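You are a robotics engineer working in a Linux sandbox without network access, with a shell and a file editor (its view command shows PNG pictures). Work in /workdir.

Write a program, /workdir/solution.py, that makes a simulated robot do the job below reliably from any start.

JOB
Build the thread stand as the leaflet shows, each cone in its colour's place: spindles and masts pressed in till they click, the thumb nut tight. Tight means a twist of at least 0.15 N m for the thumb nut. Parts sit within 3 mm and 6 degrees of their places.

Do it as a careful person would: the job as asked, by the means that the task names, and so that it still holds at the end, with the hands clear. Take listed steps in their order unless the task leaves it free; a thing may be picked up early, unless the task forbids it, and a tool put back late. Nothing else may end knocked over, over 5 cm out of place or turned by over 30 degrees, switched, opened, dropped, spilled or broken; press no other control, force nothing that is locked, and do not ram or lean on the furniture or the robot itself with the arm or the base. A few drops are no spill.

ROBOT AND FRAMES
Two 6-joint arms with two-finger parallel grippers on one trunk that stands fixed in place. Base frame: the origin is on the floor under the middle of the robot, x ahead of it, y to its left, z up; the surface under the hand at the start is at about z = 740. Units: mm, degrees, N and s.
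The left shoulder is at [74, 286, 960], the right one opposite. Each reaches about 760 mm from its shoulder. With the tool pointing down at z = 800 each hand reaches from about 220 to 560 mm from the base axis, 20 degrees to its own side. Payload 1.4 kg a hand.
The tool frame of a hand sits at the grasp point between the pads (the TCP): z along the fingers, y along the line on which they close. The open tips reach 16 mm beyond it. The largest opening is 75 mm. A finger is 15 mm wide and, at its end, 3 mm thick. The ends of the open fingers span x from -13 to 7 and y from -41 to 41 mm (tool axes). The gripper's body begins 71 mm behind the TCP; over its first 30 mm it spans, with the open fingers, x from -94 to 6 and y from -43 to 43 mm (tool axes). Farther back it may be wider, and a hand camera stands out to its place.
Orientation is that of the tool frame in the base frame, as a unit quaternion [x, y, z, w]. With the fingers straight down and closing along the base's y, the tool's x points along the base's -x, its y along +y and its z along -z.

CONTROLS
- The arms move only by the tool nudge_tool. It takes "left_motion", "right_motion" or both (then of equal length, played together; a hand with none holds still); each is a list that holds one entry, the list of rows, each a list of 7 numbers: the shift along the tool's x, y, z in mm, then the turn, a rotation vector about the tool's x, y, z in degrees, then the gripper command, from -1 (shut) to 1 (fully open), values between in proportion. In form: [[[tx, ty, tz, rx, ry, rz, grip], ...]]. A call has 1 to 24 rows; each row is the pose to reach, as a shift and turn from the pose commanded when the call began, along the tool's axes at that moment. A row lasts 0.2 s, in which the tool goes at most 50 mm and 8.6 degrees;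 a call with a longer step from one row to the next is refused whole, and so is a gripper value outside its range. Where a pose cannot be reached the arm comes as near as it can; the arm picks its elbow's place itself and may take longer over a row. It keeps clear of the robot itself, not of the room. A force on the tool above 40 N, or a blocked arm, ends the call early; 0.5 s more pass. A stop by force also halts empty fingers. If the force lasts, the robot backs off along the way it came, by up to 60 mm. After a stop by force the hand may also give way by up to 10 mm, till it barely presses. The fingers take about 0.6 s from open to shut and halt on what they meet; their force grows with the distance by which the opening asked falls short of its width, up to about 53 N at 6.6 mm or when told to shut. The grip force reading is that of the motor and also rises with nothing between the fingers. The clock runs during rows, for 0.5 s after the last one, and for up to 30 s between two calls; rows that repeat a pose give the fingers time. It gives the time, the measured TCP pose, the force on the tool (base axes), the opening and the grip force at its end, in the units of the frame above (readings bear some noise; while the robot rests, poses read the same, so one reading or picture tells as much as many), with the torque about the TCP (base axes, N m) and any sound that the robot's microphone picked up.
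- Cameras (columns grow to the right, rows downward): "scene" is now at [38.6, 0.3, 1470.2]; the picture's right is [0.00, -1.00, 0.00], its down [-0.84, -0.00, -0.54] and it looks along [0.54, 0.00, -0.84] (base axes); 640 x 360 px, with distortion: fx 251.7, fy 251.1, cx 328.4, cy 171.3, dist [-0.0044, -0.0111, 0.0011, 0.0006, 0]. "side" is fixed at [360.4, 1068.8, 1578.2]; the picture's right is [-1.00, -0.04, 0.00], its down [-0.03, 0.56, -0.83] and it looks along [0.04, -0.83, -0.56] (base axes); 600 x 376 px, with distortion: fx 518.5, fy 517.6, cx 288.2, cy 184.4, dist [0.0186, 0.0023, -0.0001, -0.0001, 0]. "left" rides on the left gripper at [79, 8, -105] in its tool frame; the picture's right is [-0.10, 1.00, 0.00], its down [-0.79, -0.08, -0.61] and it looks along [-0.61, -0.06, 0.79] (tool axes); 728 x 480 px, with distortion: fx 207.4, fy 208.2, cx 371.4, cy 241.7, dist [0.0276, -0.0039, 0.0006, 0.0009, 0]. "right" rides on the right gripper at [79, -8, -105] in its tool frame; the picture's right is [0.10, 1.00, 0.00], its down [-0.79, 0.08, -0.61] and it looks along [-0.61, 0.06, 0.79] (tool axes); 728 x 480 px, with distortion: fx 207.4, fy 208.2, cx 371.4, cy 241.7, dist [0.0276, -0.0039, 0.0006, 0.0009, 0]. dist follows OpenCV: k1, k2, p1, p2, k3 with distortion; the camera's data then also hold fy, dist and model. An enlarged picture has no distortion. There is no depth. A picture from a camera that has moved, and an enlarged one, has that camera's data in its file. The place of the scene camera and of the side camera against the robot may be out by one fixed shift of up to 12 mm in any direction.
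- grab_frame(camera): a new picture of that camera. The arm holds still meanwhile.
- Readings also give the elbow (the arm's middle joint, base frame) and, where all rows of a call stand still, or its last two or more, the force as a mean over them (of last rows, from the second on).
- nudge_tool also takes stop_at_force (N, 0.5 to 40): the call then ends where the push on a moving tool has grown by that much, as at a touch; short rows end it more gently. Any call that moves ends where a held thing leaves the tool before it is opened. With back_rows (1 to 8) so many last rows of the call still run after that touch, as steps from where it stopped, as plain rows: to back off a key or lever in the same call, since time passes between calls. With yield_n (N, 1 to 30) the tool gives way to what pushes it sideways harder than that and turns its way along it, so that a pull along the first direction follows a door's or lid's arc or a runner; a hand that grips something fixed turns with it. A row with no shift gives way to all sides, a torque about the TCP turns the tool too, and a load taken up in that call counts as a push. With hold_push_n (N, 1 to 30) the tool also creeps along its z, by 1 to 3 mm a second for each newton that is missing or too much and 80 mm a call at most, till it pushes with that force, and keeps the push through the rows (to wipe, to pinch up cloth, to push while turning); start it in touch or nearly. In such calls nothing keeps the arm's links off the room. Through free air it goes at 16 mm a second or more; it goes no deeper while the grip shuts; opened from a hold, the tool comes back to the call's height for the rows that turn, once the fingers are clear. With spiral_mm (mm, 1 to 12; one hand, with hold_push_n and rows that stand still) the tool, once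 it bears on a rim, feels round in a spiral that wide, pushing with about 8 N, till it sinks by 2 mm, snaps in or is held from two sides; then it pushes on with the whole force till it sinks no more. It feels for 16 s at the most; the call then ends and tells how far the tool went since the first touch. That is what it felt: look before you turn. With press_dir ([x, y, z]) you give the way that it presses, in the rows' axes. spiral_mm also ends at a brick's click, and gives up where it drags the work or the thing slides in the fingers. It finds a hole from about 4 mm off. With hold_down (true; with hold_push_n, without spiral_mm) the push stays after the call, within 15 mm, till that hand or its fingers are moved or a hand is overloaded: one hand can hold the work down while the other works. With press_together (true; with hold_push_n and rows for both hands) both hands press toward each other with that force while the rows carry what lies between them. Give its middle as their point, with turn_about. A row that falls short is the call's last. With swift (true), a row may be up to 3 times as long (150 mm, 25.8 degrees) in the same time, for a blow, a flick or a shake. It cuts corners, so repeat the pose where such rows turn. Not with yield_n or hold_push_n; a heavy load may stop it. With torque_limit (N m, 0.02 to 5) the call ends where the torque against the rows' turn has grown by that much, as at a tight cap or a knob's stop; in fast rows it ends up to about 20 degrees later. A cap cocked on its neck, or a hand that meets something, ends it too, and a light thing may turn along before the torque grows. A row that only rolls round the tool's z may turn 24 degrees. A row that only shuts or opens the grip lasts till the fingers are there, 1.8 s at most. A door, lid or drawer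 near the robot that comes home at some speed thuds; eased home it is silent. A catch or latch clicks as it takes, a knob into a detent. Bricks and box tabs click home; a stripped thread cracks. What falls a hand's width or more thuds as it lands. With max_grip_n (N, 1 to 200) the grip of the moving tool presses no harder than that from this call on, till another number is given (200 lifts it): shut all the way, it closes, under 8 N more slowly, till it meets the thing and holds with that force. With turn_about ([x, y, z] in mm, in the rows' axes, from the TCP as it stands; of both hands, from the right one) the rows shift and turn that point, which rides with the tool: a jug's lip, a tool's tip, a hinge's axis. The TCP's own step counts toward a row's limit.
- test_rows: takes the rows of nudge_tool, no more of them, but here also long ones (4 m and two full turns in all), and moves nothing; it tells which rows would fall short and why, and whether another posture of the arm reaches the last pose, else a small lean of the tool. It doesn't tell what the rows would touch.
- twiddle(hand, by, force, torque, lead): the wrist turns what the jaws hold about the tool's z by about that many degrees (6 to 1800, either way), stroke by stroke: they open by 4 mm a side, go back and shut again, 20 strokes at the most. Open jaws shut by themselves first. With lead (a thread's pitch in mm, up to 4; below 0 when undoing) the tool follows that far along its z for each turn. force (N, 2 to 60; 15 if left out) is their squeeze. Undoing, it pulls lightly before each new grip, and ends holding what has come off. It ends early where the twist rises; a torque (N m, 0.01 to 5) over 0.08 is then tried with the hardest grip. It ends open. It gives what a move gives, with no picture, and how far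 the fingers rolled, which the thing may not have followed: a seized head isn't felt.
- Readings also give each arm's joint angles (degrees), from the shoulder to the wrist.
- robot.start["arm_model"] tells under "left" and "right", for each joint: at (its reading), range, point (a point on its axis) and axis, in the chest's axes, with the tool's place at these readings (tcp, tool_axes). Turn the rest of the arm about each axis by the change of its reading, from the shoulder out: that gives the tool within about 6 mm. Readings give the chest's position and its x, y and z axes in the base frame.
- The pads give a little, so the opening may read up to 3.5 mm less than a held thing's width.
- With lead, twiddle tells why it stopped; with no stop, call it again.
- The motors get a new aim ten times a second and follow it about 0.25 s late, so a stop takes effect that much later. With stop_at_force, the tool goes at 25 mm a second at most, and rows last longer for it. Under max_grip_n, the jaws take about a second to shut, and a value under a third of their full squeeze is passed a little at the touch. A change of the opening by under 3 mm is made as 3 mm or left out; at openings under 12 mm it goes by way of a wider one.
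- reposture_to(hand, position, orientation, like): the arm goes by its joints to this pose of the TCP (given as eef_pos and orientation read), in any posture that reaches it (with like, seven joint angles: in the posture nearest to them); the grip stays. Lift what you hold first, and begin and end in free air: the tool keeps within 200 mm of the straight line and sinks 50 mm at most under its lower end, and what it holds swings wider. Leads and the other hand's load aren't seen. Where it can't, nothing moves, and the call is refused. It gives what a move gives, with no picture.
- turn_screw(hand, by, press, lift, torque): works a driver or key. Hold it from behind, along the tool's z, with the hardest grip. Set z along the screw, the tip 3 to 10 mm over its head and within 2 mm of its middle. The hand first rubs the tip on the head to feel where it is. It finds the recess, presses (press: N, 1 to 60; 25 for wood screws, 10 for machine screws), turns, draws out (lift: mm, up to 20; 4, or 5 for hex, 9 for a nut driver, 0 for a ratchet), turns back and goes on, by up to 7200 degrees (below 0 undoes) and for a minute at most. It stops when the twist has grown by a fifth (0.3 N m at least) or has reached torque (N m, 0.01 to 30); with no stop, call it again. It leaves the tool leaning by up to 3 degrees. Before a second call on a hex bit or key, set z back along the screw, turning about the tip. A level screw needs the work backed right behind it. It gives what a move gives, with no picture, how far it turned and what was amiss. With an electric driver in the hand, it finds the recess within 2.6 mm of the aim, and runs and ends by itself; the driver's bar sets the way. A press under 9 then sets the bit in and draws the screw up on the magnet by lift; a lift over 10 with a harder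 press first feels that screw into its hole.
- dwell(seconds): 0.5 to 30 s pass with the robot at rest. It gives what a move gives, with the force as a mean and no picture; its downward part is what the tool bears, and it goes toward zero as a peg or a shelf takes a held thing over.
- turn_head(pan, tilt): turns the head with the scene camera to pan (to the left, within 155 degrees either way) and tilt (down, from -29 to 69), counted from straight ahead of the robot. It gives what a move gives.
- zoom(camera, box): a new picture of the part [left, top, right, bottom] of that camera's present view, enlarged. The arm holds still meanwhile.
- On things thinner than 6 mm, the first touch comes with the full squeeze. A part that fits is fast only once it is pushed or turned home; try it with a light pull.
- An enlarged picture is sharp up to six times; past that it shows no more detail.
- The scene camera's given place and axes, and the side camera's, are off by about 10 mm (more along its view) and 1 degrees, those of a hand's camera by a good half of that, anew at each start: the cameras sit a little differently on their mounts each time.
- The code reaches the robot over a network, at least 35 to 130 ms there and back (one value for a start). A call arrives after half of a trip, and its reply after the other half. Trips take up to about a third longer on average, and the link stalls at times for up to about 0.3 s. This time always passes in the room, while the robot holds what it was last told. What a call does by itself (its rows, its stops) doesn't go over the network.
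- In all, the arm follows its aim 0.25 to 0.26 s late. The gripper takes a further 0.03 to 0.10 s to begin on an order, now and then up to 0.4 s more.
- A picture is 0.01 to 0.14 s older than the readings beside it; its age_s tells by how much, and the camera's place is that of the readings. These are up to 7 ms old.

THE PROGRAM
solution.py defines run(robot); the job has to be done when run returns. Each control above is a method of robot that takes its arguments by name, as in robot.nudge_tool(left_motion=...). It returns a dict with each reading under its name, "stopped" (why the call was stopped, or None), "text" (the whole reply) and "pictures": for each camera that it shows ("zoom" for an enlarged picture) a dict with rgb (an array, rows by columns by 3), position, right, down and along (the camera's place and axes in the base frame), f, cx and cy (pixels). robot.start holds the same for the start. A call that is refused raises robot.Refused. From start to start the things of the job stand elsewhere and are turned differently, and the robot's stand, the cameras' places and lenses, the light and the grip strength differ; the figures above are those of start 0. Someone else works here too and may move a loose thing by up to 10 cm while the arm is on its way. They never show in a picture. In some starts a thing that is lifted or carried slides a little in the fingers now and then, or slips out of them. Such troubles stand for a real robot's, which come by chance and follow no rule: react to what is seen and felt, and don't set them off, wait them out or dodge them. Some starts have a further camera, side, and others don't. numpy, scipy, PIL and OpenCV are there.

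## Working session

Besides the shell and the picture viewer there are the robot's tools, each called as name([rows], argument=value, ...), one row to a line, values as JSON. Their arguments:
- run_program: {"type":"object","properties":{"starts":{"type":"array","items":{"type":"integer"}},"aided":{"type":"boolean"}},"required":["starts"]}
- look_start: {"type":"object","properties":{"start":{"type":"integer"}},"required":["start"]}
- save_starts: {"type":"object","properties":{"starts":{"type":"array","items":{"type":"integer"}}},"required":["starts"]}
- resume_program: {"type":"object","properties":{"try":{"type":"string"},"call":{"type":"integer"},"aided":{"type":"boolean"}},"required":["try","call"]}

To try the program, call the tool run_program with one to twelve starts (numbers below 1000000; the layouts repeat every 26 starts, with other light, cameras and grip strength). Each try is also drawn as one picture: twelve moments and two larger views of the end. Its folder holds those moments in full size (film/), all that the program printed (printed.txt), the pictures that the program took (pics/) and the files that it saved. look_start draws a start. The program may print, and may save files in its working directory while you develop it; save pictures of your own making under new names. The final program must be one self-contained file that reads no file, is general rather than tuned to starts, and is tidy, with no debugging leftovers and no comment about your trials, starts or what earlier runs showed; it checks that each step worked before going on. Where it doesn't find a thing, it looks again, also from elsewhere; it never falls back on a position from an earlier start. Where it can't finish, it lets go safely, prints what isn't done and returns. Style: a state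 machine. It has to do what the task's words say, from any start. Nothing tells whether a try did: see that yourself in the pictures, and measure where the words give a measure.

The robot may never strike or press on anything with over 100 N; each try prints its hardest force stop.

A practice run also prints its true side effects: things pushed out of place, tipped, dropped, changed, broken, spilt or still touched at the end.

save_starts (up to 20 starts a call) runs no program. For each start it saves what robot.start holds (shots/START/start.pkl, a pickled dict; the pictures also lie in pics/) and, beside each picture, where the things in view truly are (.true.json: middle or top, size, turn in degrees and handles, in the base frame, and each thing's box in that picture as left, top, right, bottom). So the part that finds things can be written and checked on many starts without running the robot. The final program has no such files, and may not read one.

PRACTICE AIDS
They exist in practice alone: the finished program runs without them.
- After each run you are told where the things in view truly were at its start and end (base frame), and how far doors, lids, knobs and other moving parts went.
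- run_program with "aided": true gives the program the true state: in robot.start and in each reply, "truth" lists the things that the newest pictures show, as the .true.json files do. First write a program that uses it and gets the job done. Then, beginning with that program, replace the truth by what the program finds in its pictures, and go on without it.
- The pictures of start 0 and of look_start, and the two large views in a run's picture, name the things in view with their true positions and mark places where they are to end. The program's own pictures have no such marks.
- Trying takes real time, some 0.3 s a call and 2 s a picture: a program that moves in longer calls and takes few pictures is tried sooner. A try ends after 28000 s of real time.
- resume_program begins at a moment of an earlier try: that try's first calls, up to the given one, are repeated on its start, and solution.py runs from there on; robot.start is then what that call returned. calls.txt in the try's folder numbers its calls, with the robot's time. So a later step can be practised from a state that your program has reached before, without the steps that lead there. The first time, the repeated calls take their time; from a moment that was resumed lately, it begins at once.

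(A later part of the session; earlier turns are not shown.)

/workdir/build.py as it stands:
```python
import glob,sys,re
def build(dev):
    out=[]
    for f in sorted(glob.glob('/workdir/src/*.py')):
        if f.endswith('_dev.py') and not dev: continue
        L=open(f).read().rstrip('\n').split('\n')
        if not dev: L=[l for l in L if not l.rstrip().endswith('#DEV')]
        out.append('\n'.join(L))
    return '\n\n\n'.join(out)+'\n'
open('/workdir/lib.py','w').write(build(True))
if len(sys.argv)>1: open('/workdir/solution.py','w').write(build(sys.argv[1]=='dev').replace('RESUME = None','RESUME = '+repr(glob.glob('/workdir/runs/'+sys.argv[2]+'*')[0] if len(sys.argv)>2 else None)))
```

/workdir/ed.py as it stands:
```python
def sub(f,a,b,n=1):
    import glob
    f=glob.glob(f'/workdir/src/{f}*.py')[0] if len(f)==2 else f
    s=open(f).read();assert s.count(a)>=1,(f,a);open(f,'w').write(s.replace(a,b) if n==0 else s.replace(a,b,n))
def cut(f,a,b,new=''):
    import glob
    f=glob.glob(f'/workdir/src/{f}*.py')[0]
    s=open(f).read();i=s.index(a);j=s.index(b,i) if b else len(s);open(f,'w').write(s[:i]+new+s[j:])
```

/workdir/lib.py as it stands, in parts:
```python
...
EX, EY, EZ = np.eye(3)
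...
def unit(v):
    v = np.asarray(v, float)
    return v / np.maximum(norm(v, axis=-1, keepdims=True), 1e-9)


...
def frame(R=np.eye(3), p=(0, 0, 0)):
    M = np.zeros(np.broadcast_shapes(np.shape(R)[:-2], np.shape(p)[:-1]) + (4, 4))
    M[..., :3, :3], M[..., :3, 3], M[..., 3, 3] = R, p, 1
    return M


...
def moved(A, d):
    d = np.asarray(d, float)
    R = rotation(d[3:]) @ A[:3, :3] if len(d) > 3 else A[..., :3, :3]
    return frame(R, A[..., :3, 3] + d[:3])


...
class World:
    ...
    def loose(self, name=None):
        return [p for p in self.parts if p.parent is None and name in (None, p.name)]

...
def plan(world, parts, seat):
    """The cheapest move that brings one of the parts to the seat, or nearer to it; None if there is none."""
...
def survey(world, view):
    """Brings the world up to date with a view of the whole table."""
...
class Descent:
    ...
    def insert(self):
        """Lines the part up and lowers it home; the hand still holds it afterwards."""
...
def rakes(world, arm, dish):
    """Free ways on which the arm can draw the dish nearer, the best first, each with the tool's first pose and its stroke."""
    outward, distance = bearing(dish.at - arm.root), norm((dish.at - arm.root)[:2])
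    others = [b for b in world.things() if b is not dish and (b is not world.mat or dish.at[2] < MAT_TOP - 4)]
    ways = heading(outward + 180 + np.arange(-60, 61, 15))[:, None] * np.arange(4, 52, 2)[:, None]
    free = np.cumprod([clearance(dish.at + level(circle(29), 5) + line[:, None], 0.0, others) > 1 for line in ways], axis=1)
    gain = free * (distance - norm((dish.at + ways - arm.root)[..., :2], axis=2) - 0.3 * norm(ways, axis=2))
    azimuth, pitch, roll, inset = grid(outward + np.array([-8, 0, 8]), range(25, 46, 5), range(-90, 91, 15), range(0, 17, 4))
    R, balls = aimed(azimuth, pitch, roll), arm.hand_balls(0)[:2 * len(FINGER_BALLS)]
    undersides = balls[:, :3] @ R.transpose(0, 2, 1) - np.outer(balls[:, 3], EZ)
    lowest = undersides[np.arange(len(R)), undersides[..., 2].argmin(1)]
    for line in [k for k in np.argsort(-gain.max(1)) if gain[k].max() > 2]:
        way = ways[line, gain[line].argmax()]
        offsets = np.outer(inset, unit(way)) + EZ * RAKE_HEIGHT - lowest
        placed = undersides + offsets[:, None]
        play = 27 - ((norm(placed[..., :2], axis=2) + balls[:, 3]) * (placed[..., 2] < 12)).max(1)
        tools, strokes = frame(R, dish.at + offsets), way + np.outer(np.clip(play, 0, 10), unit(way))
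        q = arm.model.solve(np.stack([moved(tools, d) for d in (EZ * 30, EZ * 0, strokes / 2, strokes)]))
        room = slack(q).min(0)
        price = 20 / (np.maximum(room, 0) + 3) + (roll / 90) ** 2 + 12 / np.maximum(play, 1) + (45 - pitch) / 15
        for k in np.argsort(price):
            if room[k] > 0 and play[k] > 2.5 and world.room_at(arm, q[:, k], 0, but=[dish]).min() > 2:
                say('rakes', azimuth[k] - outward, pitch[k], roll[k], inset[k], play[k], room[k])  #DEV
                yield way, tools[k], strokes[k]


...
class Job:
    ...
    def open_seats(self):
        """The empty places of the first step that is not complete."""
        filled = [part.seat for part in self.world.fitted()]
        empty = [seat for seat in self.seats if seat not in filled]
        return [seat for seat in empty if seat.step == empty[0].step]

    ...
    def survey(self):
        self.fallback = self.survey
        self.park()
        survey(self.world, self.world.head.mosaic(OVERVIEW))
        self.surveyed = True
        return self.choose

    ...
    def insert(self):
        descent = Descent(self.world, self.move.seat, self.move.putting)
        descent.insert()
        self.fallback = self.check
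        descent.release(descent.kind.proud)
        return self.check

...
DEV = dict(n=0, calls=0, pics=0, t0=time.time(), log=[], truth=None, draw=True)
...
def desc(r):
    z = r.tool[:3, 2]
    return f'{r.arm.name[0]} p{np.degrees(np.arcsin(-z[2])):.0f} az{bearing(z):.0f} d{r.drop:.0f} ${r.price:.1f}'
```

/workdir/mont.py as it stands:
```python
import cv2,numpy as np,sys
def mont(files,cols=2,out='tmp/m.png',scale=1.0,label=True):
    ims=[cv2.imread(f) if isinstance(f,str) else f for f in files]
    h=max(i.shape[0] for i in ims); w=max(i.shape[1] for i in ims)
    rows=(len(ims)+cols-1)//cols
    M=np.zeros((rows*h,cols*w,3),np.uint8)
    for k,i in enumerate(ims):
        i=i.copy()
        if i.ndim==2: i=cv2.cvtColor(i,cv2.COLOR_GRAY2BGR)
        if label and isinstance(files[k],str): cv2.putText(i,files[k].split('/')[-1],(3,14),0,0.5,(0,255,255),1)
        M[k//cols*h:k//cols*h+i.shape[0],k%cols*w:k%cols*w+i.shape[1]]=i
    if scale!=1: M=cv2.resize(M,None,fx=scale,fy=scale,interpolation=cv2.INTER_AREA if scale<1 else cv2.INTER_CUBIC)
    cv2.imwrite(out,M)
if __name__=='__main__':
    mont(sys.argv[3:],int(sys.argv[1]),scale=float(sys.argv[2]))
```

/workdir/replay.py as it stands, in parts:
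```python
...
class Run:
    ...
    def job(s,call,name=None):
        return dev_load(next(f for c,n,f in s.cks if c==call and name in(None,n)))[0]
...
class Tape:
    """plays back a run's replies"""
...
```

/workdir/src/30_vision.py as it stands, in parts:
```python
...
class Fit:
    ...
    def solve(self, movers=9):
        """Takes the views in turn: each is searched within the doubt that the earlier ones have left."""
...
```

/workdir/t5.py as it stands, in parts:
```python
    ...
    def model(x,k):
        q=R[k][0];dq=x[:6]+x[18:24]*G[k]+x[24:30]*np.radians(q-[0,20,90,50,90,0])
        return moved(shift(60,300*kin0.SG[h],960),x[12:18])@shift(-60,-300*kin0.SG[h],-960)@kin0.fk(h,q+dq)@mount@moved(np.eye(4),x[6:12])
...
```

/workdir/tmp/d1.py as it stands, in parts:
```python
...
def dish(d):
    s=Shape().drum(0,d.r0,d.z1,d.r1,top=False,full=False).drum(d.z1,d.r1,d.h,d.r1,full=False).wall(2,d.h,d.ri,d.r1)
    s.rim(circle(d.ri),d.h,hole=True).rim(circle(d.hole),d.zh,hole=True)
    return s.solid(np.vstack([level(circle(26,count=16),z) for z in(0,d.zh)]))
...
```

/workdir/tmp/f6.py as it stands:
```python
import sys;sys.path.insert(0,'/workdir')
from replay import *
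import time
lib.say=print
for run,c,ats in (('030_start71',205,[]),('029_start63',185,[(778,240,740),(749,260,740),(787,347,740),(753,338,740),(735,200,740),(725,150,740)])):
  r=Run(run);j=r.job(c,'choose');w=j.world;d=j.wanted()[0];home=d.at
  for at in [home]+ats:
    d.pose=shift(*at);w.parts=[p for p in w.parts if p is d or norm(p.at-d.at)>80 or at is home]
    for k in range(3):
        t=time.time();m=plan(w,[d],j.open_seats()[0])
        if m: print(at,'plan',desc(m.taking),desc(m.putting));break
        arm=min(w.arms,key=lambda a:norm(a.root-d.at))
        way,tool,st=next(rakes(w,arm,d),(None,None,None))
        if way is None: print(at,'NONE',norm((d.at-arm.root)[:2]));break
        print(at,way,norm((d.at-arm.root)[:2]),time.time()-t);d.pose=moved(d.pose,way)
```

```bash
cd /workdir; python3 - <<'E'
from ed import *
sub('60','''        tools, strokes = frame(R, dish.at + offsets), way + np.outer(np.clip(play, 0, 10), unit(way))
        q = arm.model.solve(np.stack([moved(tools, d) for d in (EZ * 30, EZ * 0, strokes / 2, strokes)]))
''','''        strokes = way + np.outer(np.clip(play, 0, 10), unit(way))
        tools = np.stack([frame(R, dish.at + offsets + d) for d in (0, EZ * 30, strokes / 2, strokes)])
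        q = arm.model.solve(tools)
''')
sub('60','yield way, tools[k], strokes[k]','yield way, tools[0, k], strokes[k]')
E
python3 build.py; python3 tmp/f6.py; cat tsurvey.py
```

```text
rakes 8.0 30.0 -75.0 0.0 5.564400854901688 17.85257026690677
[774.24 372.85 740.02] [-49.81  -4.31   0.  ] 735.9295417919236 0.16166281700134277
[774.24 372.85 740.02] plan l p45 az0 d0 $9.2 l p45 az-25 d0 $3.1
rakes -8.0 40.0 30.0 0.0 17.902763510538495 21.41322979901332
[741.05 223.55 740.01] [-19.88   2.2    0.  ] 688.5289115451908 0.0645909309387207
[741.05 223.55 740.01] plan l p45 az-10 d0 $3.2 l p45 az-20 d0 $4.1
rakes 8.0 30.0 60.0 4.0 7.78572399586902 13.998609928513073
(778, 240, 740) [-49.83   4.09   0.  ] 723.7357782437292 0.26906728744506836
(778, 240, 740) plan l p45 az-10 d0 $3.3 l p45 az-20 d0 $4.1
rakes 8.0 40.0 30.0 8.0 10.480328902991339 16.544424485725944
(749, 260, 740) [-28.49   9.39   0.  ] 693.4206441340272 0.4014449119567871
(749, 260, 740) plan l p45 az20 d0 $3.4 l p45 az-20 d0 $4.1
(787, 347, 740) NONE 731.88031416731
rakes 0.0 45.0 90.0 0.0 13.38836790110882 20.38797740728179
(753, 338, 740) [-32.3  -10.62   0.  ] 697.3973961851075 1.869603157043457
(753, 338, 740) plan l p45 az10 d0 $3.2 l p45 az-20 d0 $4.1
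(735, 200, 740) plan l p45 az-10 d0 $6.3 l p45 az-20 d0 $4.1
(725, 150, 740) plan l p45 az-10 d0 $5.5 l p45 az-20 d0 $4.1
from data import *
import lib,time,sys,os
DEV['draw']=False
class Fake:
    class Refused(Exception): pass
    def __init__(s,start): s.start=pickle.load(open(f'shots/{start}/start.pkl','rb'))
def make(k):
    v,T=load(k);w=World(Link(Fake(k)))
    for a in w.arms:
        a.q=inverse(a.side, frame(aimed(40 * a.side, 65), (270, 500 * a.side, 1030)));a.eye.pose=a.model.camera(a.q)
    w.head=type('H',(),dict(eye=v.eye));w.mat=find_mat(v);DEV['calls']=k;survey(w,v);os.rename(f'survey{k:04d}.jpg',f'tmp/s{k}.jpg')
    b=next(t['centre'] for t in T if t['name']=='black mast');G=w.base.pose@inv(shift(b[0]+45.4,b[1]+200,749))
    for a in w.arms:
        root=frame(p=ROOT*(1,a.side,1));a.model.values[:6]=change(root,G@root);a.eye.pose=a.model.camera(a.q)
    return w
def dry(w):
    seats=[Seat(k,n,p,w.base) for k,st in enumerate(LEAFLET) for n,p in st]
    way=base_shift(w)
    if way is not None:
        r=Site(w,w.base,w.base.pose).best();print('  draw',way,r and desc(r));w.base.pose=moved(w.base.pose,way)
    for seat in seats:
      for it in range(4):
        t=time.process_time();m=plan(w,w.loose(seat.name),seat)
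        if not m: m=plan_clearing(w,w.loose(seat.name));print('  NOPLAN',seat.name,[p.at for p in w.loose(seat.name)],m and m.part.name)
        if not m: break
        t=time.process_time()-t
        if t>4 or m.price>16 or not m.seat: print(f'  {m.part.name} {m.part.at.round()} {t:.1f}s ${m.price:.1f}',desc(m.taking),'|',desc(m.putting),'' if m.seat else m.target.pose[:3,3].round())
        m.part.pose=m.target.pose;m.part.sunk=0;m.part.onward=m.onward
        if m.seat: m.part.attach(w.base);m.part.seat=seat;break
if __name__=='__main__':
    if os.path.exists('say.txt'): os.remove('say.txt')
    for k in sys.argv[1:]:
        t=time.time();w=make(int(k));print('==',k,w.base.at,[n for n in SEARCH_ORDER if w.missing(n)],len(w.clutter),round(time.time()-t,1));dry(w)
```

```bash
cd /workdir; cat > tmp/f7.py <<'E'
import sys;sys.path.insert(0,'/workdir')
from replay import *
import time
lib.say=lambda *a: print(*a) if 'dish' in str(a) or 'SURVEY' in str(a) else None
r=Run('030_start71')
DEV['robot']=Tape(r,215);j=r.job(215,'survey')
t=time.time();j.survey();print(time.time()-t)
w=j.world
for p in w.loose('dish'): print(p.at,p.axis)
m=plan(w,w.loose('dish'),j.open_seats()[0]);print(m and (desc(m.taking),desc(m.putting),m.seat,m.price))
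print([ (t['centre'],t['tilt']) for t in r.log[-1][2].get('truth',[]) if 'dish' in t['name']])
E
python3 tmp/f7.py; grep -i dish runs/030_start71/printed.txt | head; ls shots | tr '\n' ' '
```

```text
gone ['dish']
spot dish [758. 378. 749.] 0.89 1.13 [745.92 368.16 769.  ] 90.0
SURVEY base [545.93 -29.63 749.  ] missing [] clutter 6
1.9548861980438232
[745.92 368.16 769.  ] [-1.    0.02  0.  ]
('l p37 az7 d0 $4.1', 'l p53 az-111 d0 $4.5', None, np.float64(26.713779741347135))
[]
Stopped because no dish was found.
Not fitted: dish, holder, holder, holder, pink cone, navy cone, yellow cone, black mast, silver mast, guide, collar, nut. The nut is not tight.
0 1 10 11 12 13 14 15 16 17 18 19 2 20 21 22 23 24 25 26 27 28 29 3 30 31 32 33 34 35 36 37 38 39 4 5 6 7 8 9 
```

```bash
cd /workdir; python3 build.py dev; python3 -c "import solution"
```

```text
(no output)
```

run_program(starts=[71,70,72,75,78,80,82,83,84,85,90,102], aided=true)

```text
start 71: the program ran to its end; ended at 1561 s after 936 calls; force stops 0; side effects: none; picture: runs/031_start71/film.png
truly, at the start (base frame, mm): cone dish middle [787.0, 347.0, 745.0], turned -162.0 degrees; cone holder middle [610.0, 307.0, 771.0], turned -158.0 degrees; navy thread cone middle [544.0, 243.0, 801.0], turned -2.0 degrees; cone dish middle [543.0, 151.0, 754.0], turned -51.0 degrees; cone holder middle [672.0, 179.0, 771.0], turned 89.0 degrees; pink thread cone middle [417.0, -63.0, 801.0], turned 165.0 degrees; cone dish middle [457.0, 55.0, 754.0], turned 168.0 degrees; cone holder middle [449.0, 257.0, 771.0], turned 67.0 degrees; yellow thread cone middle [457.0, 413.0, 792.0], turned -6.0 degrees; thread guide middle [640.0, -357.0, 757.0], turned 162.0 degrees; spacer collar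 middle [430.0, -415.0, 761.0], turned -90.0 degrees; spindle middle [430.0, -240.0, 802.0], turned -90.0 degrees; spindle middle [430.0, -295.0, 802.0], turned -90.0 degrees; spindle middle [430.0, -350.0, 802.0], turned -90.0 degrees; black mast middle [505.0, -250.0, 818.0], turned -90.0 degrees; silver mast middle [505.0, -325.0, 826.0], turned -90.0 degrees
truly, at the end (base frame, mm): cone dish middle [550.0, -135.0, 774.0], turned 154.0 degrees; cone holder middle [549.0, -134.0, 795.0], turned 176.0 degrees; navy thread cone middle [548.0, 37.0, 825.0], turned -21.0 degrees; cone dish middle [549.0, -49.0, 774.0], turned -59.0 degrees; cone holder middle [549.0, -50.0, 795.0], turned 68.0 degrees; pink thread cone middle [549.0, -49.0, 825.0], turned 176.0 degrees; cone dish middle [549.0, 36.0, 774.0], turned 170.0 degrees; cone holder middle [549.0, 35.0, 795.0], turned 68.0 degrees; yellow thread cone middle [549.0, -133.0, 825.0], turned -65.0 degrees; thread guide middle [584.0, -49.0, 1002.0], turned -92.0 degrees; spacer collar middle [617.0, -51.0, 1014.0], turned -49.0 degrees; spindle middle [549.0, -50.0, 805.0], turned -72.0 degrees; spindle middle [549.0, -135.0, 805.0], turned -71.0 degrees; spindle middle [549.0, 35.0, 805.0], turned -29.0 degrees; black mast middle [616.0, -50.0, 838.0], turned -91.0 degrees; silver mast middle [616.0, -50.0, 956.0], turned -90.0 degrees
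The thread stand is built and its nut is tight.

start 70: the program ran to its end; ended at 1251 s after 679 calls; force stops 0; side effects: none; picture: runs/031_start70/film.png
truly, at the start (base frame, mm): cone dish middle [508.0, 259.0, 754.0], turned 75.0 degrees; cone holder middle [357.0, 199.0, 771.0], turned -38.0 degrees; navy thread cone middle [373.0, 36.0, 801.0], turned -10.0 degrees; cone dish middle [492.0, 400.0, 745.0], turned 0.0 degrees; cone holder middle [329.0, 362.0, 771.0], turned 139.0 degrees; pink thread cone middle [640.0, 85.0, 801.0], turned 5.0 degrees; cone dish middle [480.0, 144.0, 754.0], turned -90.0 degrees; cone holder middle [581.0, 233.0, 771.0], turned 60.0 degrees; yellow thread cone middle [605.0, 364.0, 801.0], turned 178.0 degrees; thread guide middle [604.0, -445.0, 757.0], turned -115.0 degrees; spacer collar middle [380.0, -415.0, 761.0], turned -90.0 degrees; spindle middle [380.0, -240.0, 802.0], turned -90.0 degrees; spindle middle [380.0, -295.0, 802.0], turned -90.0 degrees; spindle middle [380.0, -350.0, 802.0], turned -90.0 degrees; black mast middle [455.0, -250.0, 818.0], turned -90.0 degrees; silver mast middle [455.0, -325.0, 826.0], turned -90.0 degrees
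truly, at the end (base frame, mm): cone dish middle [500.0, -50.0, 774.0], turned 73.0 degrees; cone holder middle [499.0, -50.0, 795.0], turned -80.0 degrees; navy thread cone middle [502.0, 35.0, 825.0], turned -2.0 degrees; cone dish middle [499.0, -134.0, 774.0], turned -81.0 degrees; cone holder middle [499.0, -135.0, 795.0], turned 33.0 degrees; pink thread cone middle [500.0, -51.0, 825.0], turned -35.0 degrees; cone dish middle [500.0, 35.0, 774.0], turned -88.0 degrees; cone holder middle [500.0, 35.0, 795.0], turned 54.0 degrees; yellow thread cone middle [500.0, -134.0, 825.0], turned 147.0 degrees; thread guide middle [535.0, -49.0, 1002.0], turned -92.0 degrees; spacer collar middle [567.0, -51.0, 1014.0], turned -35.0 degrees; spindle middle [500.0, -50.0, 805.0], turned -79.0 degrees; spindle middle [500.0, 35.0, 805.0], turned -49.0 degrees; spindle middle [499.0, -135.0, 805.0], turned -49.0 degrees; black mast middle [566.0, -50.0, 838.0], turned -89.0 degrees; silver mast middle [566.0, -50.0, 956.0], turned -90.0 degrees
The thread stand is built and its nut is tight.

start 72: the program ran to its end; ended at 1334 s after 727 calls; force stops 0; side effects: none; picture: runs/031_start72/film.png
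truly, at the start (base frame, mm): cone dish middle [431.0, 439.0, 745.0], turned -92.0 degrees; cone holder middle [725.0, 297.0, 762.0], turned -102.0 degrees; navy thread cone middle [629.0, 164.0, 801.0], turned 144.0 degrees; cone dish middle [387.0, 67.0, 754.0], turned 57.0 degrees; cone holder middle [522.0, 409.0, 762.0], turned -42.0 degrees; pink thread cone middle [465.0, 303.0, 801.0], turned 150.0 degrees; cone dish middle [407.0, -96.0, 754.0], turned 65.0 degrees; cone holder middle [508.0, 215.0, 771.0], turned -1.0 degrees; yellow thread cone middle [571.0, 303.0, 801.0], turned 118.0 degrees; thread guide middle [615.0, -402.0, 757.0], turned 162.0 degrees; spacer collar middle [380.0, -415.0, 761.0], turned -90.0 degrees; spindle middle [380.0, -240.0, 802.0], turned -90.0 degrees; spindle middle [380.0, -295.0, 802.0], turned -90.0 degrees; spindle middle [380.0, -350.0, 802.0], turned -90.0 degrees; black mast middle [455.0, -250.0, 818.0], turned -90.0 degrees; silver mast middle [455.0, -325.0, 826.0], turned -90.0 degrees
truly, at the end (base frame, mm): cone dish middle [500.0, -136.0, 774.0], turned -131.0 degrees; cone holder middle [500.0, -134.0, 795.0], turned -102.0 degrees; navy thread cone middle [499.0, 35.0, 825.0], turned 125.0 degrees; cone dish middle [500.0, -51.0, 774.0], turned 26.0 degrees; cone holder middle [501.0, -50.0, 795.0], turned -67.0 degrees; pink thread cone middle [500.0, -52.0, 825.0], turned 113.0 degrees; cone dish middle [500.0, 36.0, 774.0], turned 73.0 degrees; yellow thread cone middle [501.0, -134.0, 825.0], turned 105.0 degrees; thread guide middle [535.0, -50.0, 1002.0], turned -91.0 degrees; spacer collar middle [567.0, -51.0, 1014.0], turned -77.0 degrees; spindle middle [500.0, -50.0, 805.0], turned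 -58.0 degrees; spindle middle [500.0, -135.0, 805.0], turned -69.0 degrees; spindle middle [500.0, 35.0, 805.0], turned -51.0 degrees; black mast middle [567.0, -50.0, 838.0], turned -89.0 degrees; silver mast middle [567.0, -50.0, 956.0], turned -90.0 degrees; thumb nut middle [567.0, -50.0, 1025.0], turned 65.0 degrees
The thread stand is built and its nut is tight.

start 75: the program ran to its end; ended at 1272 s after 693 calls; force stops 0; side effects: none; picture: runs/031_start75/film.png
truly, at the start (base frame, mm): cone dish middle [384.0, 439.0, 745.0], turned 107.0 degrees; cone holder middle [478.0, 410.0, 762.0], turned -176.0 degrees; navy thread cone middle [473.0, 144.0, 801.0], turned 166.0 degrees; cone dish middle [329.0, 300.0, 754.0], turned -58.0 degrees; cone holder middle [380.0, 53.0, 771.0], turned 10.0 degrees; pink thread cone middle [396.0, -70.0, 801.0], turned -15.0 degrees; cone dish middle [669.0, 231.0, 750.0], turned -71.0 degrees; cone holder middle [643.0, 140.0, 771.0], turned 137.0 degrees; yellow thread cone middle [605.0, 367.0, 801.0], turned 128.0 degrees; thread guide middle [578.0, -340.0, 757.0], turned -90.0 degrees; spacer collar middle [380.0, -415.0, 761.0], turned -90.0 degrees; spindle middle [380.0, -240.0, 802.0], turned -90.0 degrees; spindle middle [380.0, -295.0, 802.0], turned -90.0 degrees; spindle middle [380.0, -350.0, 802.0], turned -90.0 degrees; black mast middle [455.0, -250.0, 818.0], turned -90.0 degrees; silver mast middle [455.0, -325.0, 826.0], turned -90.0 degrees
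truly, at the end (base frame, mm): cone dish middle [500.0, -50.0, 774.0], turned 76.0 degrees; cone holder middle [500.0, 35.0, 795.0], turned 147.0 degrees; navy thread cone middle [500.0, 34.0, 825.0], turned 152.0 degrees; cone dish middle [501.0, -135.0, 774.0], turned -114.0 degrees; cone holder middle [500.0, -50.0, 795.0], turned -10.0 degrees; pink thread cone middle [501.0, -50.0, 825.0], turned -6.0 degrees; cone dish middle [501.0, 35.0, 774.0], turned -94.0 degrees; cone holder middle [500.0, -135.0, 795.0], turned 134.0 degrees; yellow thread cone middle [500.0, -134.0, 825.0], turned 97.0 degrees; thread guide middle [535.0, -48.0, 1002.0], turned -93.0 degrees; spacer collar middle [567.0, -50.0, 1014.0], turned -47.0 degrees; spindle middle [500.0, -50.0, 805.0], turned -72.0 degrees; spindle middle [500.0, -135.0, 805.0], turned -70.0 degrees; spindle middle [500.0, 35.0, 805.0], turned -45.0 degrees; black mast middle [567.0, -50.0, 838.0], turned -90.0 degrees; silver mast middle [567.0, -50.0, 956.0], turned -90.0 degrees
The thread stand is built and its nut is tight.

start 78: the program ran to its end; ended at 1213 s after 655 calls; force stops 0; side effects: none; picture: runs/031_start78/film.png
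truly, at the start (base frame, mm): cone dish middle [357.0, 343.0, 750.0], turned -169.0 degrees; cone holder middle [326.0, 29.0, 771.0], turned 15.0 degrees; navy thread cone middle [702.0, 186.0, 792.0], turned 54.0 degrees; cone dish middle [568.0, 101.0, 754.0], turned -35.0 degrees; cone holder middle [720.0, 309.0, 762.0], turned 75.0 degrees; pink thread cone middle [473.0, 371.0, 792.0], turned 176.0 degrees; cone dish middle [356.0, 257.0, 754.0], turned 5.0 degrees; cone holder middle [523.0, 180.0, 771.0], turned 39.0 degrees; yellow thread cone middle [518.0, 258.0, 801.0], turned -105.0 degrees; thread guide middle [538.0, -512.0, 757.0], turned -72.0 degrees; spacer collar middle [380.0, -465.0, 761.0], turned -90.0 degrees; spindle middle [380.0, -290.0, 802.0], turned -90.0 degrees; spindle middle [380.0, -345.0, 802.0], turned -90.0 degrees; spindle middle [380.0, -400.0, 802.0], turned -90.0 degrees; black mast middle [455.0, -300.0, 818.0], turned -90.0 degrees; silver mast middle [455.0, -375.0, 826.0], turned -90.0 degrees
truly, at the end (base frame, mm): cone dish middle [500.0, -185.0, 774.0], turned 116.0 degrees; cone holder middle [499.0, -15.0, 795.0], turned -11.0 degrees; navy thread cone middle [499.0, -15.0, 825.0], turned 24.0 degrees; cone dish middle [501.0, -15.0, 774.0], turned -55.0 degrees; cone holder middle [499.0, -184.0, 795.0], turned 44.0 degrees; pink thread cone middle [499.0, -100.0, 825.0], turned 126.0 degrees; cone dish middle [499.0, -100.0, 774.0], turned -47.0 degrees; cone holder middle [499.0, -100.0, 795.0], turned 10.0 degrees; yellow thread cone middle [499.0, -185.0, 825.0], turned -115.0 degrees; thread guide middle [535.0, -99.0, 1002.0], turned -92.0 degrees; spacer collar middle [567.0, -100.0, 1014.0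], turned -35.0 degrees; spindle middle [500.0, -185.0, 805.0], turned -72.0 degrees; spindle middle [500.0, -15.0, 805.0], turned -63.0 degrees; spindle middle [500.0, -100.0, 805.0], turned -51.0 degrees; black mast middle [567.0, -100.0, 838.0], turned -90.0 degrees; silver mast middle [567.0, -100.0, 956.0], turned -91.0 degrees
The thread stand is built and its nut is tight.

start 80: the program ran to its end; ended at 253 s after 209 calls; force stops 0; side effects: none; picture: runs/031_start80/film.png
truly, at the start (base frame, mm): cone dish middle [445.0, 172.0, 754.0], turned 157.0 degrees; cone holder middle [602.0, 256.0, 771.0], turned -58.0 degrees; navy thread cone middle [678.0, 447.0, 801.0], turned -165.0 degrees; cone dish middle [688.0, 282.0, 754.0], turned 2.0 degrees; cone holder middle [484.0, 398.0, 771.0], turned -4.0 degrees; pink thread cone middle [425.0, 547.0, 792.0], turned -156.0 degrees; cone dish middle [390.0, 288.0, 754.0], turned -86.0 degrees; cone holder middle [430.0, -8.0, 771.0], turned 71.0 degrees; yellow thread cone middle [549.0, 513.0, 792.0], turned 150.0 degrees; thread guide middle [646.0, -294.0, 757.0], turned 123.0 degrees; spacer collar middle [430.0, -315.0, 761.0], turned -90.0 degrees; spindle middle [430.0, -140.0, 802.0], turned -90.0 degrees; spindle middle [430.0, -195.0, 802.0], turned -90.0 degrees; spindle middle [430.0, -250.0, 802.0], turned -90.0 degrees; black mast middle [505.0, -150.0, 818.0], turned -90.0 degrees; silver mast middle [505.0, -225.0, 826.0], turned -90.0 degrees
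truly, at the end (base frame, mm): cone dish middle [445.0, 172.0, 754.0], turned 157.0 degrees; cone holder middle [602.0, 256.0, 771.0], turned -58.0 degrees; navy thread cone middle [678.0, 447.0, 801.0], turned -165.0 degrees; cone dish middle [688.0, 282.0, 754.0], turned 2.0 degrees; cone holder middle [484.0, 398.0, 771.0], turned -4.0 degrees; pink thread cone middle [425.0, 547.0, 792.0], turned -156.0 degrees; cone dish middle [390.0, 288.0, 754.0], turned -86.0 degrees; cone holder middle [430.0, -8.0, 771.0], turned 71.0 degrees; yellow thread cone middle [549.0, 513.0, 792.0], turned 150.0 degrees; thread guide middle [646.0, -294.0, 757.0], turned 123.0 degrees; spacer collar middle [430.0, -315.0, 761.0], turned -90.0 degrees; spindle middle [430.0, -140.0, 802.0], turned -90.0 degrees; spindle middle [430.0, -195.0, 802.0], turned -90.0 degrees; spindle middle [430.0, -250.0, 802.0], turned -90.0 degrees; black mast middle [505.0, -150.0, 818.0], turned -90.0 degrees; silver mast middle [505.0, -225.0, 826.0], turned -90.0 degrees
Stopped because the spindle is not where it was last seen.
Not fitted: spindle, spindle, spindle, dish, dish, dish, holder, holder, holder, pink cone, navy cone, yellow cone, black mast, silver mast, guide, collar, nut. The nut is not tight.

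start 82: the program ran to its end; ended at 1438 s after 823 calls; force stops 0; side effects: none; picture: runs/031_start82/film.png
truly, at the start (base frame, mm): cone dish middle [499.0, 381.0, 752.0], turned -151.0 degrees; cone holder middle [379.0, 362.0, 771.0], turned -172.0 degrees; navy thread cone middle [791.0, 197.0, 792.0], turned 143.0 degrees; cone dish middle [529.0, 169.0, 754.0], turned -26.0 degrees; cone holder middle [442.0, 242.0, 771.0], turned -10.0 degrees; pink thread cone middle [632.0, 174.0, 801.0], turned -99.0 degrees; cone dish middle [372.0, 35.0, 754.0], turned -23.0 degrees; cone holder middle [449.0, 149.0, 771.0], turned 127.0 degrees; yellow thread cone middle [722.0, 366.0, 762.0], turned 98.0 degrees; thread guide middle [577.0, -311.0, 757.0], turned 54.0 degrees; spacer collar middle [380.0, -415.0, 761.0], turned -90.0 degrees; spindle middle [380.0, -240.0, 802.0], turned -90.0 degrees; spindle middle [380.0, -295.0, 802.0], turned -90.0 degrees; spindle middle [380.0, -350.0, 802.0], turned -90.0 degrees; black mast middle [455.0, -250.0, 818.0], turned -90.0 degrees; silver mast middle [455.0, -325.0, 826.0], turned -90.0 degrees
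truly, at the end (base frame, mm): cone dish middle [500.0, -135.0, 774.0], turned 152.0 degrees; cone holder middle [500.0, -134.0, 795.0], turned 156.0 degrees; navy thread cone middle [500.0, 36.0, 825.0], turned 125.0 degrees; cone dish middle [499.0, 35.0, 774.0], turned -54.0 degrees; cone holder middle [500.0, 35.0, 795.0], turned -45.0 degrees; pink thread cone middle [499.0, -51.0, 825.0], turned -128.0 degrees; cone dish middle [501.0, -50.0, 774.0], turned -52.0 degrees; cone holder middle [500.0, -51.0, 795.0], turned 123.0 degrees; yellow thread cone middle [500.0, -134.0, 825.0], turned 103.0 degrees; thread guide middle [535.0, -49.0, 1002.0], turned -92.0 degrees; spacer collar middle [567.0, -51.0, 1014.0], turned -53.0 degrees; spindle middle [500.0, -50.0, 805.0], turned -58.0 degrees; spindle middle [500.0, -135.0, 805.0], turned 173.0 degrees; spindle middle [500.0, 35.0, 805.0], turned -45.0 degrees; black mast middle [567.0, -50.0, 838.0], turned -90.0 degrees; silver mast middle [567.0, -50.0, 956.0], turned -89.0 degrees
The thread stand is built and its nut is tight.

start 83: the program ran to its end; ended at 1200 s after 660 calls; force stops 0; side effects: none; picture: runs/031_start83/film.png
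truly, at the start (base frame, mm): cone dish middle [368.0, 380.0, 745.0], turned 106.0 degrees; cone holder middle [422.0, 260.0, 771.0], turned -176.0 degrees; navy thread cone middle [500.0, 98.0, 801.0], turned 73.0 degrees; cone dish middle [684.0, 293.0, 745.0], turned -74.0 degrees; cone holder middle [418.0, -110.0, 771.0], turned -61.0 degrees; pink thread cone middle [350.0, 256.0, 801.0], turned -76.0 degrees; cone dish middle [386.0, -11.0, 754.0], turned 28.0 degrees; cone holder middle [575.0, 158.0, 771.0], turned 23.0 degrees; yellow thread cone middle [578.0, 309.0, 801.0], turned 84.0 degrees; thread guide middle [598.0, -388.0, 757.0], turned -94.0 degrees; spacer collar middle [380.0, -465.0, 761.0], turned -90.0 degrees; spindle middle [380.0, -290.0, 802.0], turned -90.0 degrees; spindle middle [380.0, -345.0, 802.0], turned -90.0 degrees; spindle middle [380.0, -400.0, 802.0], turned -90.0 degrees; black mast middle [455.0, -300.0, 818.0], turned -90.0 degrees; silver mast middle [455.0, -375.0, 826.0], turned -90.0 degrees
truly, at the end (base frame, mm): cone dish middle [501.0, -185.0, 774.0], turned 119.0 degrees; cone holder middle [500.0, -185.0, 795.0], turned 112.0 degrees; navy thread cone middle [500.0, -15.0, 825.0], turned 65.0 degrees; cone dish middle [500.0, -14.0, 774.0], turned -123.0 degrees; cone holder middle [500.0, -100.0, 795.0], turned -44.0 degrees; pink thread cone middle [502.0, -100.0, 825.0], turned -127.0 degrees; cone dish middle [501.0, -100.0, 774.0], turned 10.0 degrees; cone holder middle [500.0, -15.0, 795.0], turned 7.0 degrees; yellow thread cone middle [502.0, -185.0, 825.0], turned 58.0 degrees; thread guide middle [535.0, -99.0, 1002.0], turned -92.0 degrees; spacer collar middle [567.0, -100.0, 1014.0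], turned -43.0 degrees; spindle middle [500.0, -100.0, 805.0], turned -70.0 degrees; spindle middle [500.0, -185.0, 805.0], turned -69.0 degrees; spindle middle [500.0, -15.0, 805.0], turned -50.0 degrees; black mast middle [567.0, -100.0, 838.0], turned -90.0 degrees; silver mast middle [567.0, -100.0, 956.0], turned -90.0 degrees
The thread stand is built and its nut is tight.

start 84: the program ran to its end; ended at 1379 s after 713 calls; force stops 0; side effects: none; picture: runs/031_start84/film.png
truly, at the start (base frame, mm): cone dish middle [506.0, 312.0, 754.0], turned 116.0 degrees; cone holder middle [369.0, 213.0, 771.0], turned 125.0 degrees; navy thread cone middle [702.0, 433.0, 762.0], turned -44.0 degrees; cone dish middle [521.0, 217.0, 754.0], turned 151.0 degrees; cone holder middle [515.0, 422.0, 762.0], turned 90.0 degrees; pink thread cone middle [596.0, 130.0, 801.0], turned 178.0 degrees; cone dish middle [445.0, 129.0, 754.0], turned -173.0 degrees; cone holder middle [356.0, 433.0, 762.0], turned 81.0 degrees; yellow thread cone middle [769.0, 249.0, 792.0], turned 21.0 degrees; thread guide middle [578.0, -340.0, 757.0], turned -90.0 degrees; spacer collar middle [380.0, -415.0, 761.0], turned -90.0 degrees; spindle middle [380.0, -240.0, 802.0], turned -90.0 degrees; spindle middle [380.0, -295.0, 802.0], turned -90.0 degrees; spindle middle [380.0, -350.0, 802.0], turned -90.0 degrees; black mast middle [455.0, -250.0, 818.0], turned -90.0 degrees; silver mast middle [455.0, -325.0, 826.0], turned -90.0 degrees
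truly, at the end (base frame, mm): cone dish middle [499.0, -135.0, 774.0], turned 105.0 degrees; cone holder middle [499.0, -50.0, 795.0], turned 79.0 degrees; navy thread cone middle [500.0, 36.0, 825.0], turned -97.0 degrees; cone dish middle [499.0, 36.0, 774.0], turned 130.0 degrees; cone holder middle [499.0, 35.0, 795.0], turned 10.0 degrees; pink thread cone middle [500.0, -49.0, 825.0], turned 159.0 degrees; cone dish middle [499.0, -51.0, 774.0], turned 157.0 degrees; cone holder middle [499.0, -135.0, 795.0], turned -17.0 degrees; yellow thread cone middle [498.0, -134.0, 825.0], turned 10.0 degrees; thread guide middle [534.0, -49.0, 1002.0], turned -92.0 degrees; spacer collar middle [567.0, -51.0, 1014.0], turned -25.0 degrees; spindle middle [499.0, -50.0, 805.0], turned -58.0 degrees; spindle middle [499.0, -135.0, 805.0], turned -70.0 degrees; spindle middle [499.0, 35.0, 805.0], turned -60.0 degrees; black mast middle [566.0, -50.0, 838.0], turned -90.0 degrees; silver mast middle [566.0, -50.0, 956.0], turned -90.0 degrees
The thread stand is built and its nut is tight.

start 85: the program ran to its end; ended at 1689 s after 970 calls; force stops 0; side effects: none; picture: runs/031_start85/film.png
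truly, at the start (base frame, mm): cone dish middle [689.0, 355.0, 754.0], turned 95.0 degrees; cone holder middle [548.0, 177.0, 771.0], turned 27.0 degrees; navy thread cone middle [640.0, 206.0, 801.0], turned -59.0 degrees; cone dish middle [475.0, 279.0, 754.0], turned 162.0 degrees; cone holder middle [388.0, -7.0, 771.0], turned 88.0 degrees; pink thread cone middle [604.0, 505.0, 762.0], turned -176.0 degrees; cone dish middle [456.0, 71.0, 754.0], turned -154.0 degrees; cone holder middle [577.0, 356.0, 771.0], turned 121.0 degrees; yellow thread cone middle [475.0, 499.0, 792.0], turned -125.0 degrees; thread guide middle [695.0, -331.0, 757.0], turned -163.0 degrees; spacer collar middle [430.0, -365.0, 761.0], turned -90.0 degrees; spindle middle [430.0, -190.0, 802.0], turned -90.0 degrees; spindle middle [430.0, -245.0, 802.0], turned -90.0 degrees; spindle middle [430.0, -300.0, 802.0], turned -90.0 degrees; black mast middle [505.0, -200.0, 818.0], turned -90.0 degrees; silver mast middle [505.0, -275.0, 826.0], turned -90.0 degrees
truly, at the end (base frame, mm): cone dish middle [533.0, 58.0, 774.0], turned 63.0 degrees; cone holder middle [533.0, -26.0, 795.0], turned 6.0 degrees; navy thread cone middle [535.0, 60.0, 825.0], turned -71.0 degrees; cone dish middle [530.0, -111.0, 774.0], turned 147.0 degrees; cone holder middle [533.0, 58.0, 795.0], turned 111.0 degrees; pink thread cone middle [533.0, -26.0, 825.0], turned 36.0 degrees; cone dish middle [532.0, -26.0, 774.0], turned -175.0 degrees; cone holder middle [531.0, -111.0, 795.0], turned 89.0 degrees; yellow thread cone middle [530.0, -109.0, 825.0], turned -175.0 degrees; thread guide middle [567.0, -27.0, 1002.0], turned -93.0 degrees; spacer collar middle [599.0, -28.0, 1014.0], turned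 -54.0 degrees; spindle middle [532.0, -27.0, 805.0], turned -75.0 degrees; spindle middle [534.0, 58.0, 805.0], turned -68.0 degrees; spindle middle [531.0, -112.0, 805.0], turned -72.0 degrees; black mast middle [599.0, -28.0, 838.0], turned -90.0 degrees; silver mast middle [599.0, -28.0, 956.0], turned -90.0 degrees
The thread stand is built and its nut is tight.

start 90: the program ran to its end; ended at 1278 s after 691 calls; force stops 0; side effects: none; picture: runs/031_start90/film.png
truly, at the start (base frame, mm): cone dish middle [600.0, 352.0, 754.0], turned 178.0 degrees; cone holder middle [392.0, 253.0, 771.0], turned -55.0 degrees; navy thread cone middle [488.0, 245.0, 801.0], turned 69.0 degrees; cone dish middle [349.0, -20.0, 754.0], turned -108.0 degrees; cone holder middle [341.0, 184.0, 771.0], turned -12.0 degrees; pink thread cone middle [586.0, 196.0, 801.0], turned 81.0 degrees; cone dish middle [432.0, 133.0, 754.0], turned 46.0 degrees; cone holder middle [681.0, 117.0, 754.0], turned 80.0 degrees; yellow thread cone middle [758.0, 215.0, 792.0], turned -106.0 degrees; thread guide middle [410.0, -506.0, 753.0], turned -167.0 degrees; spacer collar middle [380.0, -415.0, 761.0], turned -90.0 degrees; spindle middle [380.0, -240.0, 802.0], turned -90.0 degrees; spindle middle [380.0, -295.0, 802.0], turned -90.0 degrees; spindle middle [380.0, -350.0, 802.0], turned -90.0 degrees; black mast middle [455.0, -250.0, 818.0], turned -90.0 degrees; silver mast middle [455.0, -325.0, 826.0], turned -90.0 degrees
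truly, at the end (base frame, mm): cone dish middle [500.0, 36.0, 774.0], turned 147.0 degrees; navy thread cone middle [500.0, 36.0, 825.0], turned 50.0 degrees; cone dish middle [499.0, -135.0, 774.0], turned -79.0 degrees; cone holder middle [499.0, -50.0, 795.0], turned -66.0 degrees; pink thread cone middle [499.0, -49.0, 825.0], turned 44.0 degrees; cone dish middle [499.0, -50.0, 774.0], turned 29.0 degrees; cone holder middle [499.0, -135.0, 795.0], turned 77.0 degrees; yellow thread cone middle [500.0, -135.0, 825.0], turned -125.0 degrees; thread guide middle [535.0, -48.0, 1002.0], turned -93.0 degrees; spacer collar middle [567.0, -50.0, 1014.0], turned -43.0 degrees; spindle middle [499.0, -50.0, 805.0], turned -70.0 degrees; spindle middle [500.0, 35.0, 805.0], turned -61.0 degrees; spindle middle [499.0, -135.0, 805.0], turned -69.0 degrees; black mast middle [566.0, -50.0, 838.0], turned -90.0 degrees; silver mast middle [566.0, -50.0, 956.0], turned -91.0 degrees; thumb nut middle [566.0, -50.0, 1025.0], turned -125.0 degrees
The thread stand is built and its nut is tight.

start 102: the program ran to its end; ended at 1439 s after 753 calls; force stops 0; side effects: none; picture: runs/031_start102/film.png
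truly, at the start (base frame, mm): cone dish middle [414.0, 394.0, 745.0], turned -149.0 degrees; cone holder middle [422.0, 233.0, 771.0], turned 105.0 degrees; navy thread cone middle [601.0, 136.0, 801.0], turned -141.0 degrees; cone dish middle [539.0, 340.0, 751.0], turned -76.0 degrees; cone holder middle [526.0, 264.0, 771.0], turned -16.0 degrees; pink thread cone middle [504.0, 108.0, 801.0], turned -2.0 degrees; cone dish middle [408.0, -205.0, 754.0], turned 85.0 degrees; cone holder middle [414.0, -90.0, 771.0], turned 85.0 degrees; yellow thread cone middle [704.0, 361.0, 762.0], turned 138.0 degrees; thread guide middle [552.0, -436.0, 757.0], turned -87.0 degrees; spacer collar middle [380.0, -465.0, 761.0], turned -90.0 degrees; spindle middle [380.0, -290.0, 802.0], turned -90.0 degrees; spindle middle [380.0, -345.0, 802.0], turned -90.0 degrees; spindle middle [380.0, -400.0, 802.0], turned -90.0 degrees; black mast middle [455.0, -300.0, 818.0], turned -90.0 degrees; silver mast middle [455.0, -375.0, 826.0], turned -90.0 degrees
truly, at the end (base frame, mm): cone dish middle [500.0, -185.0, 774.0], turned 164.0 degrees; cone holder middle [499.0, -185.0, 795.0], turned 68.0 degrees; navy thread cone middle [498.0, -14.0, 825.0], turned -154.0 degrees; cone dish middle [500.0, -14.0, 774.0], turned -139.0 degrees; cone holder middle [499.0, -14.0, 795.0], turned -33.0 degrees; pink thread cone middle [500.0, -101.0, 825.0], turned -23.0 degrees; cone dish middle [500.0, -100.0, 774.0], turned 115.0 degrees; cone holder middle [500.0, -100.0, 795.0], turned 90.0 degrees; yellow thread cone middle [498.0, -185.0, 825.0], turned -8.0 degrees; thread guide middle [535.0, -98.0, 1002.0], turned -94.0 degrees; spacer collar middle [567.0, -101.0, 1014.0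], turned -54.0 degrees; spindle middle [499.0, -185.0, 805.0], turned -90.0 degrees; spindle middle [500.0, -15.0, 805.0], turned -42.0 degrees; spindle middle [500.0, -100.0, 805.0], turned -52.0 degrees; black mast middle [567.0, -100.0, 838.0], turned -90.0 degrees; silver mast middle [566.0, -100.0, 956.0], turned -91.0 degrees
The thread stand is built and its nut is tight.
```

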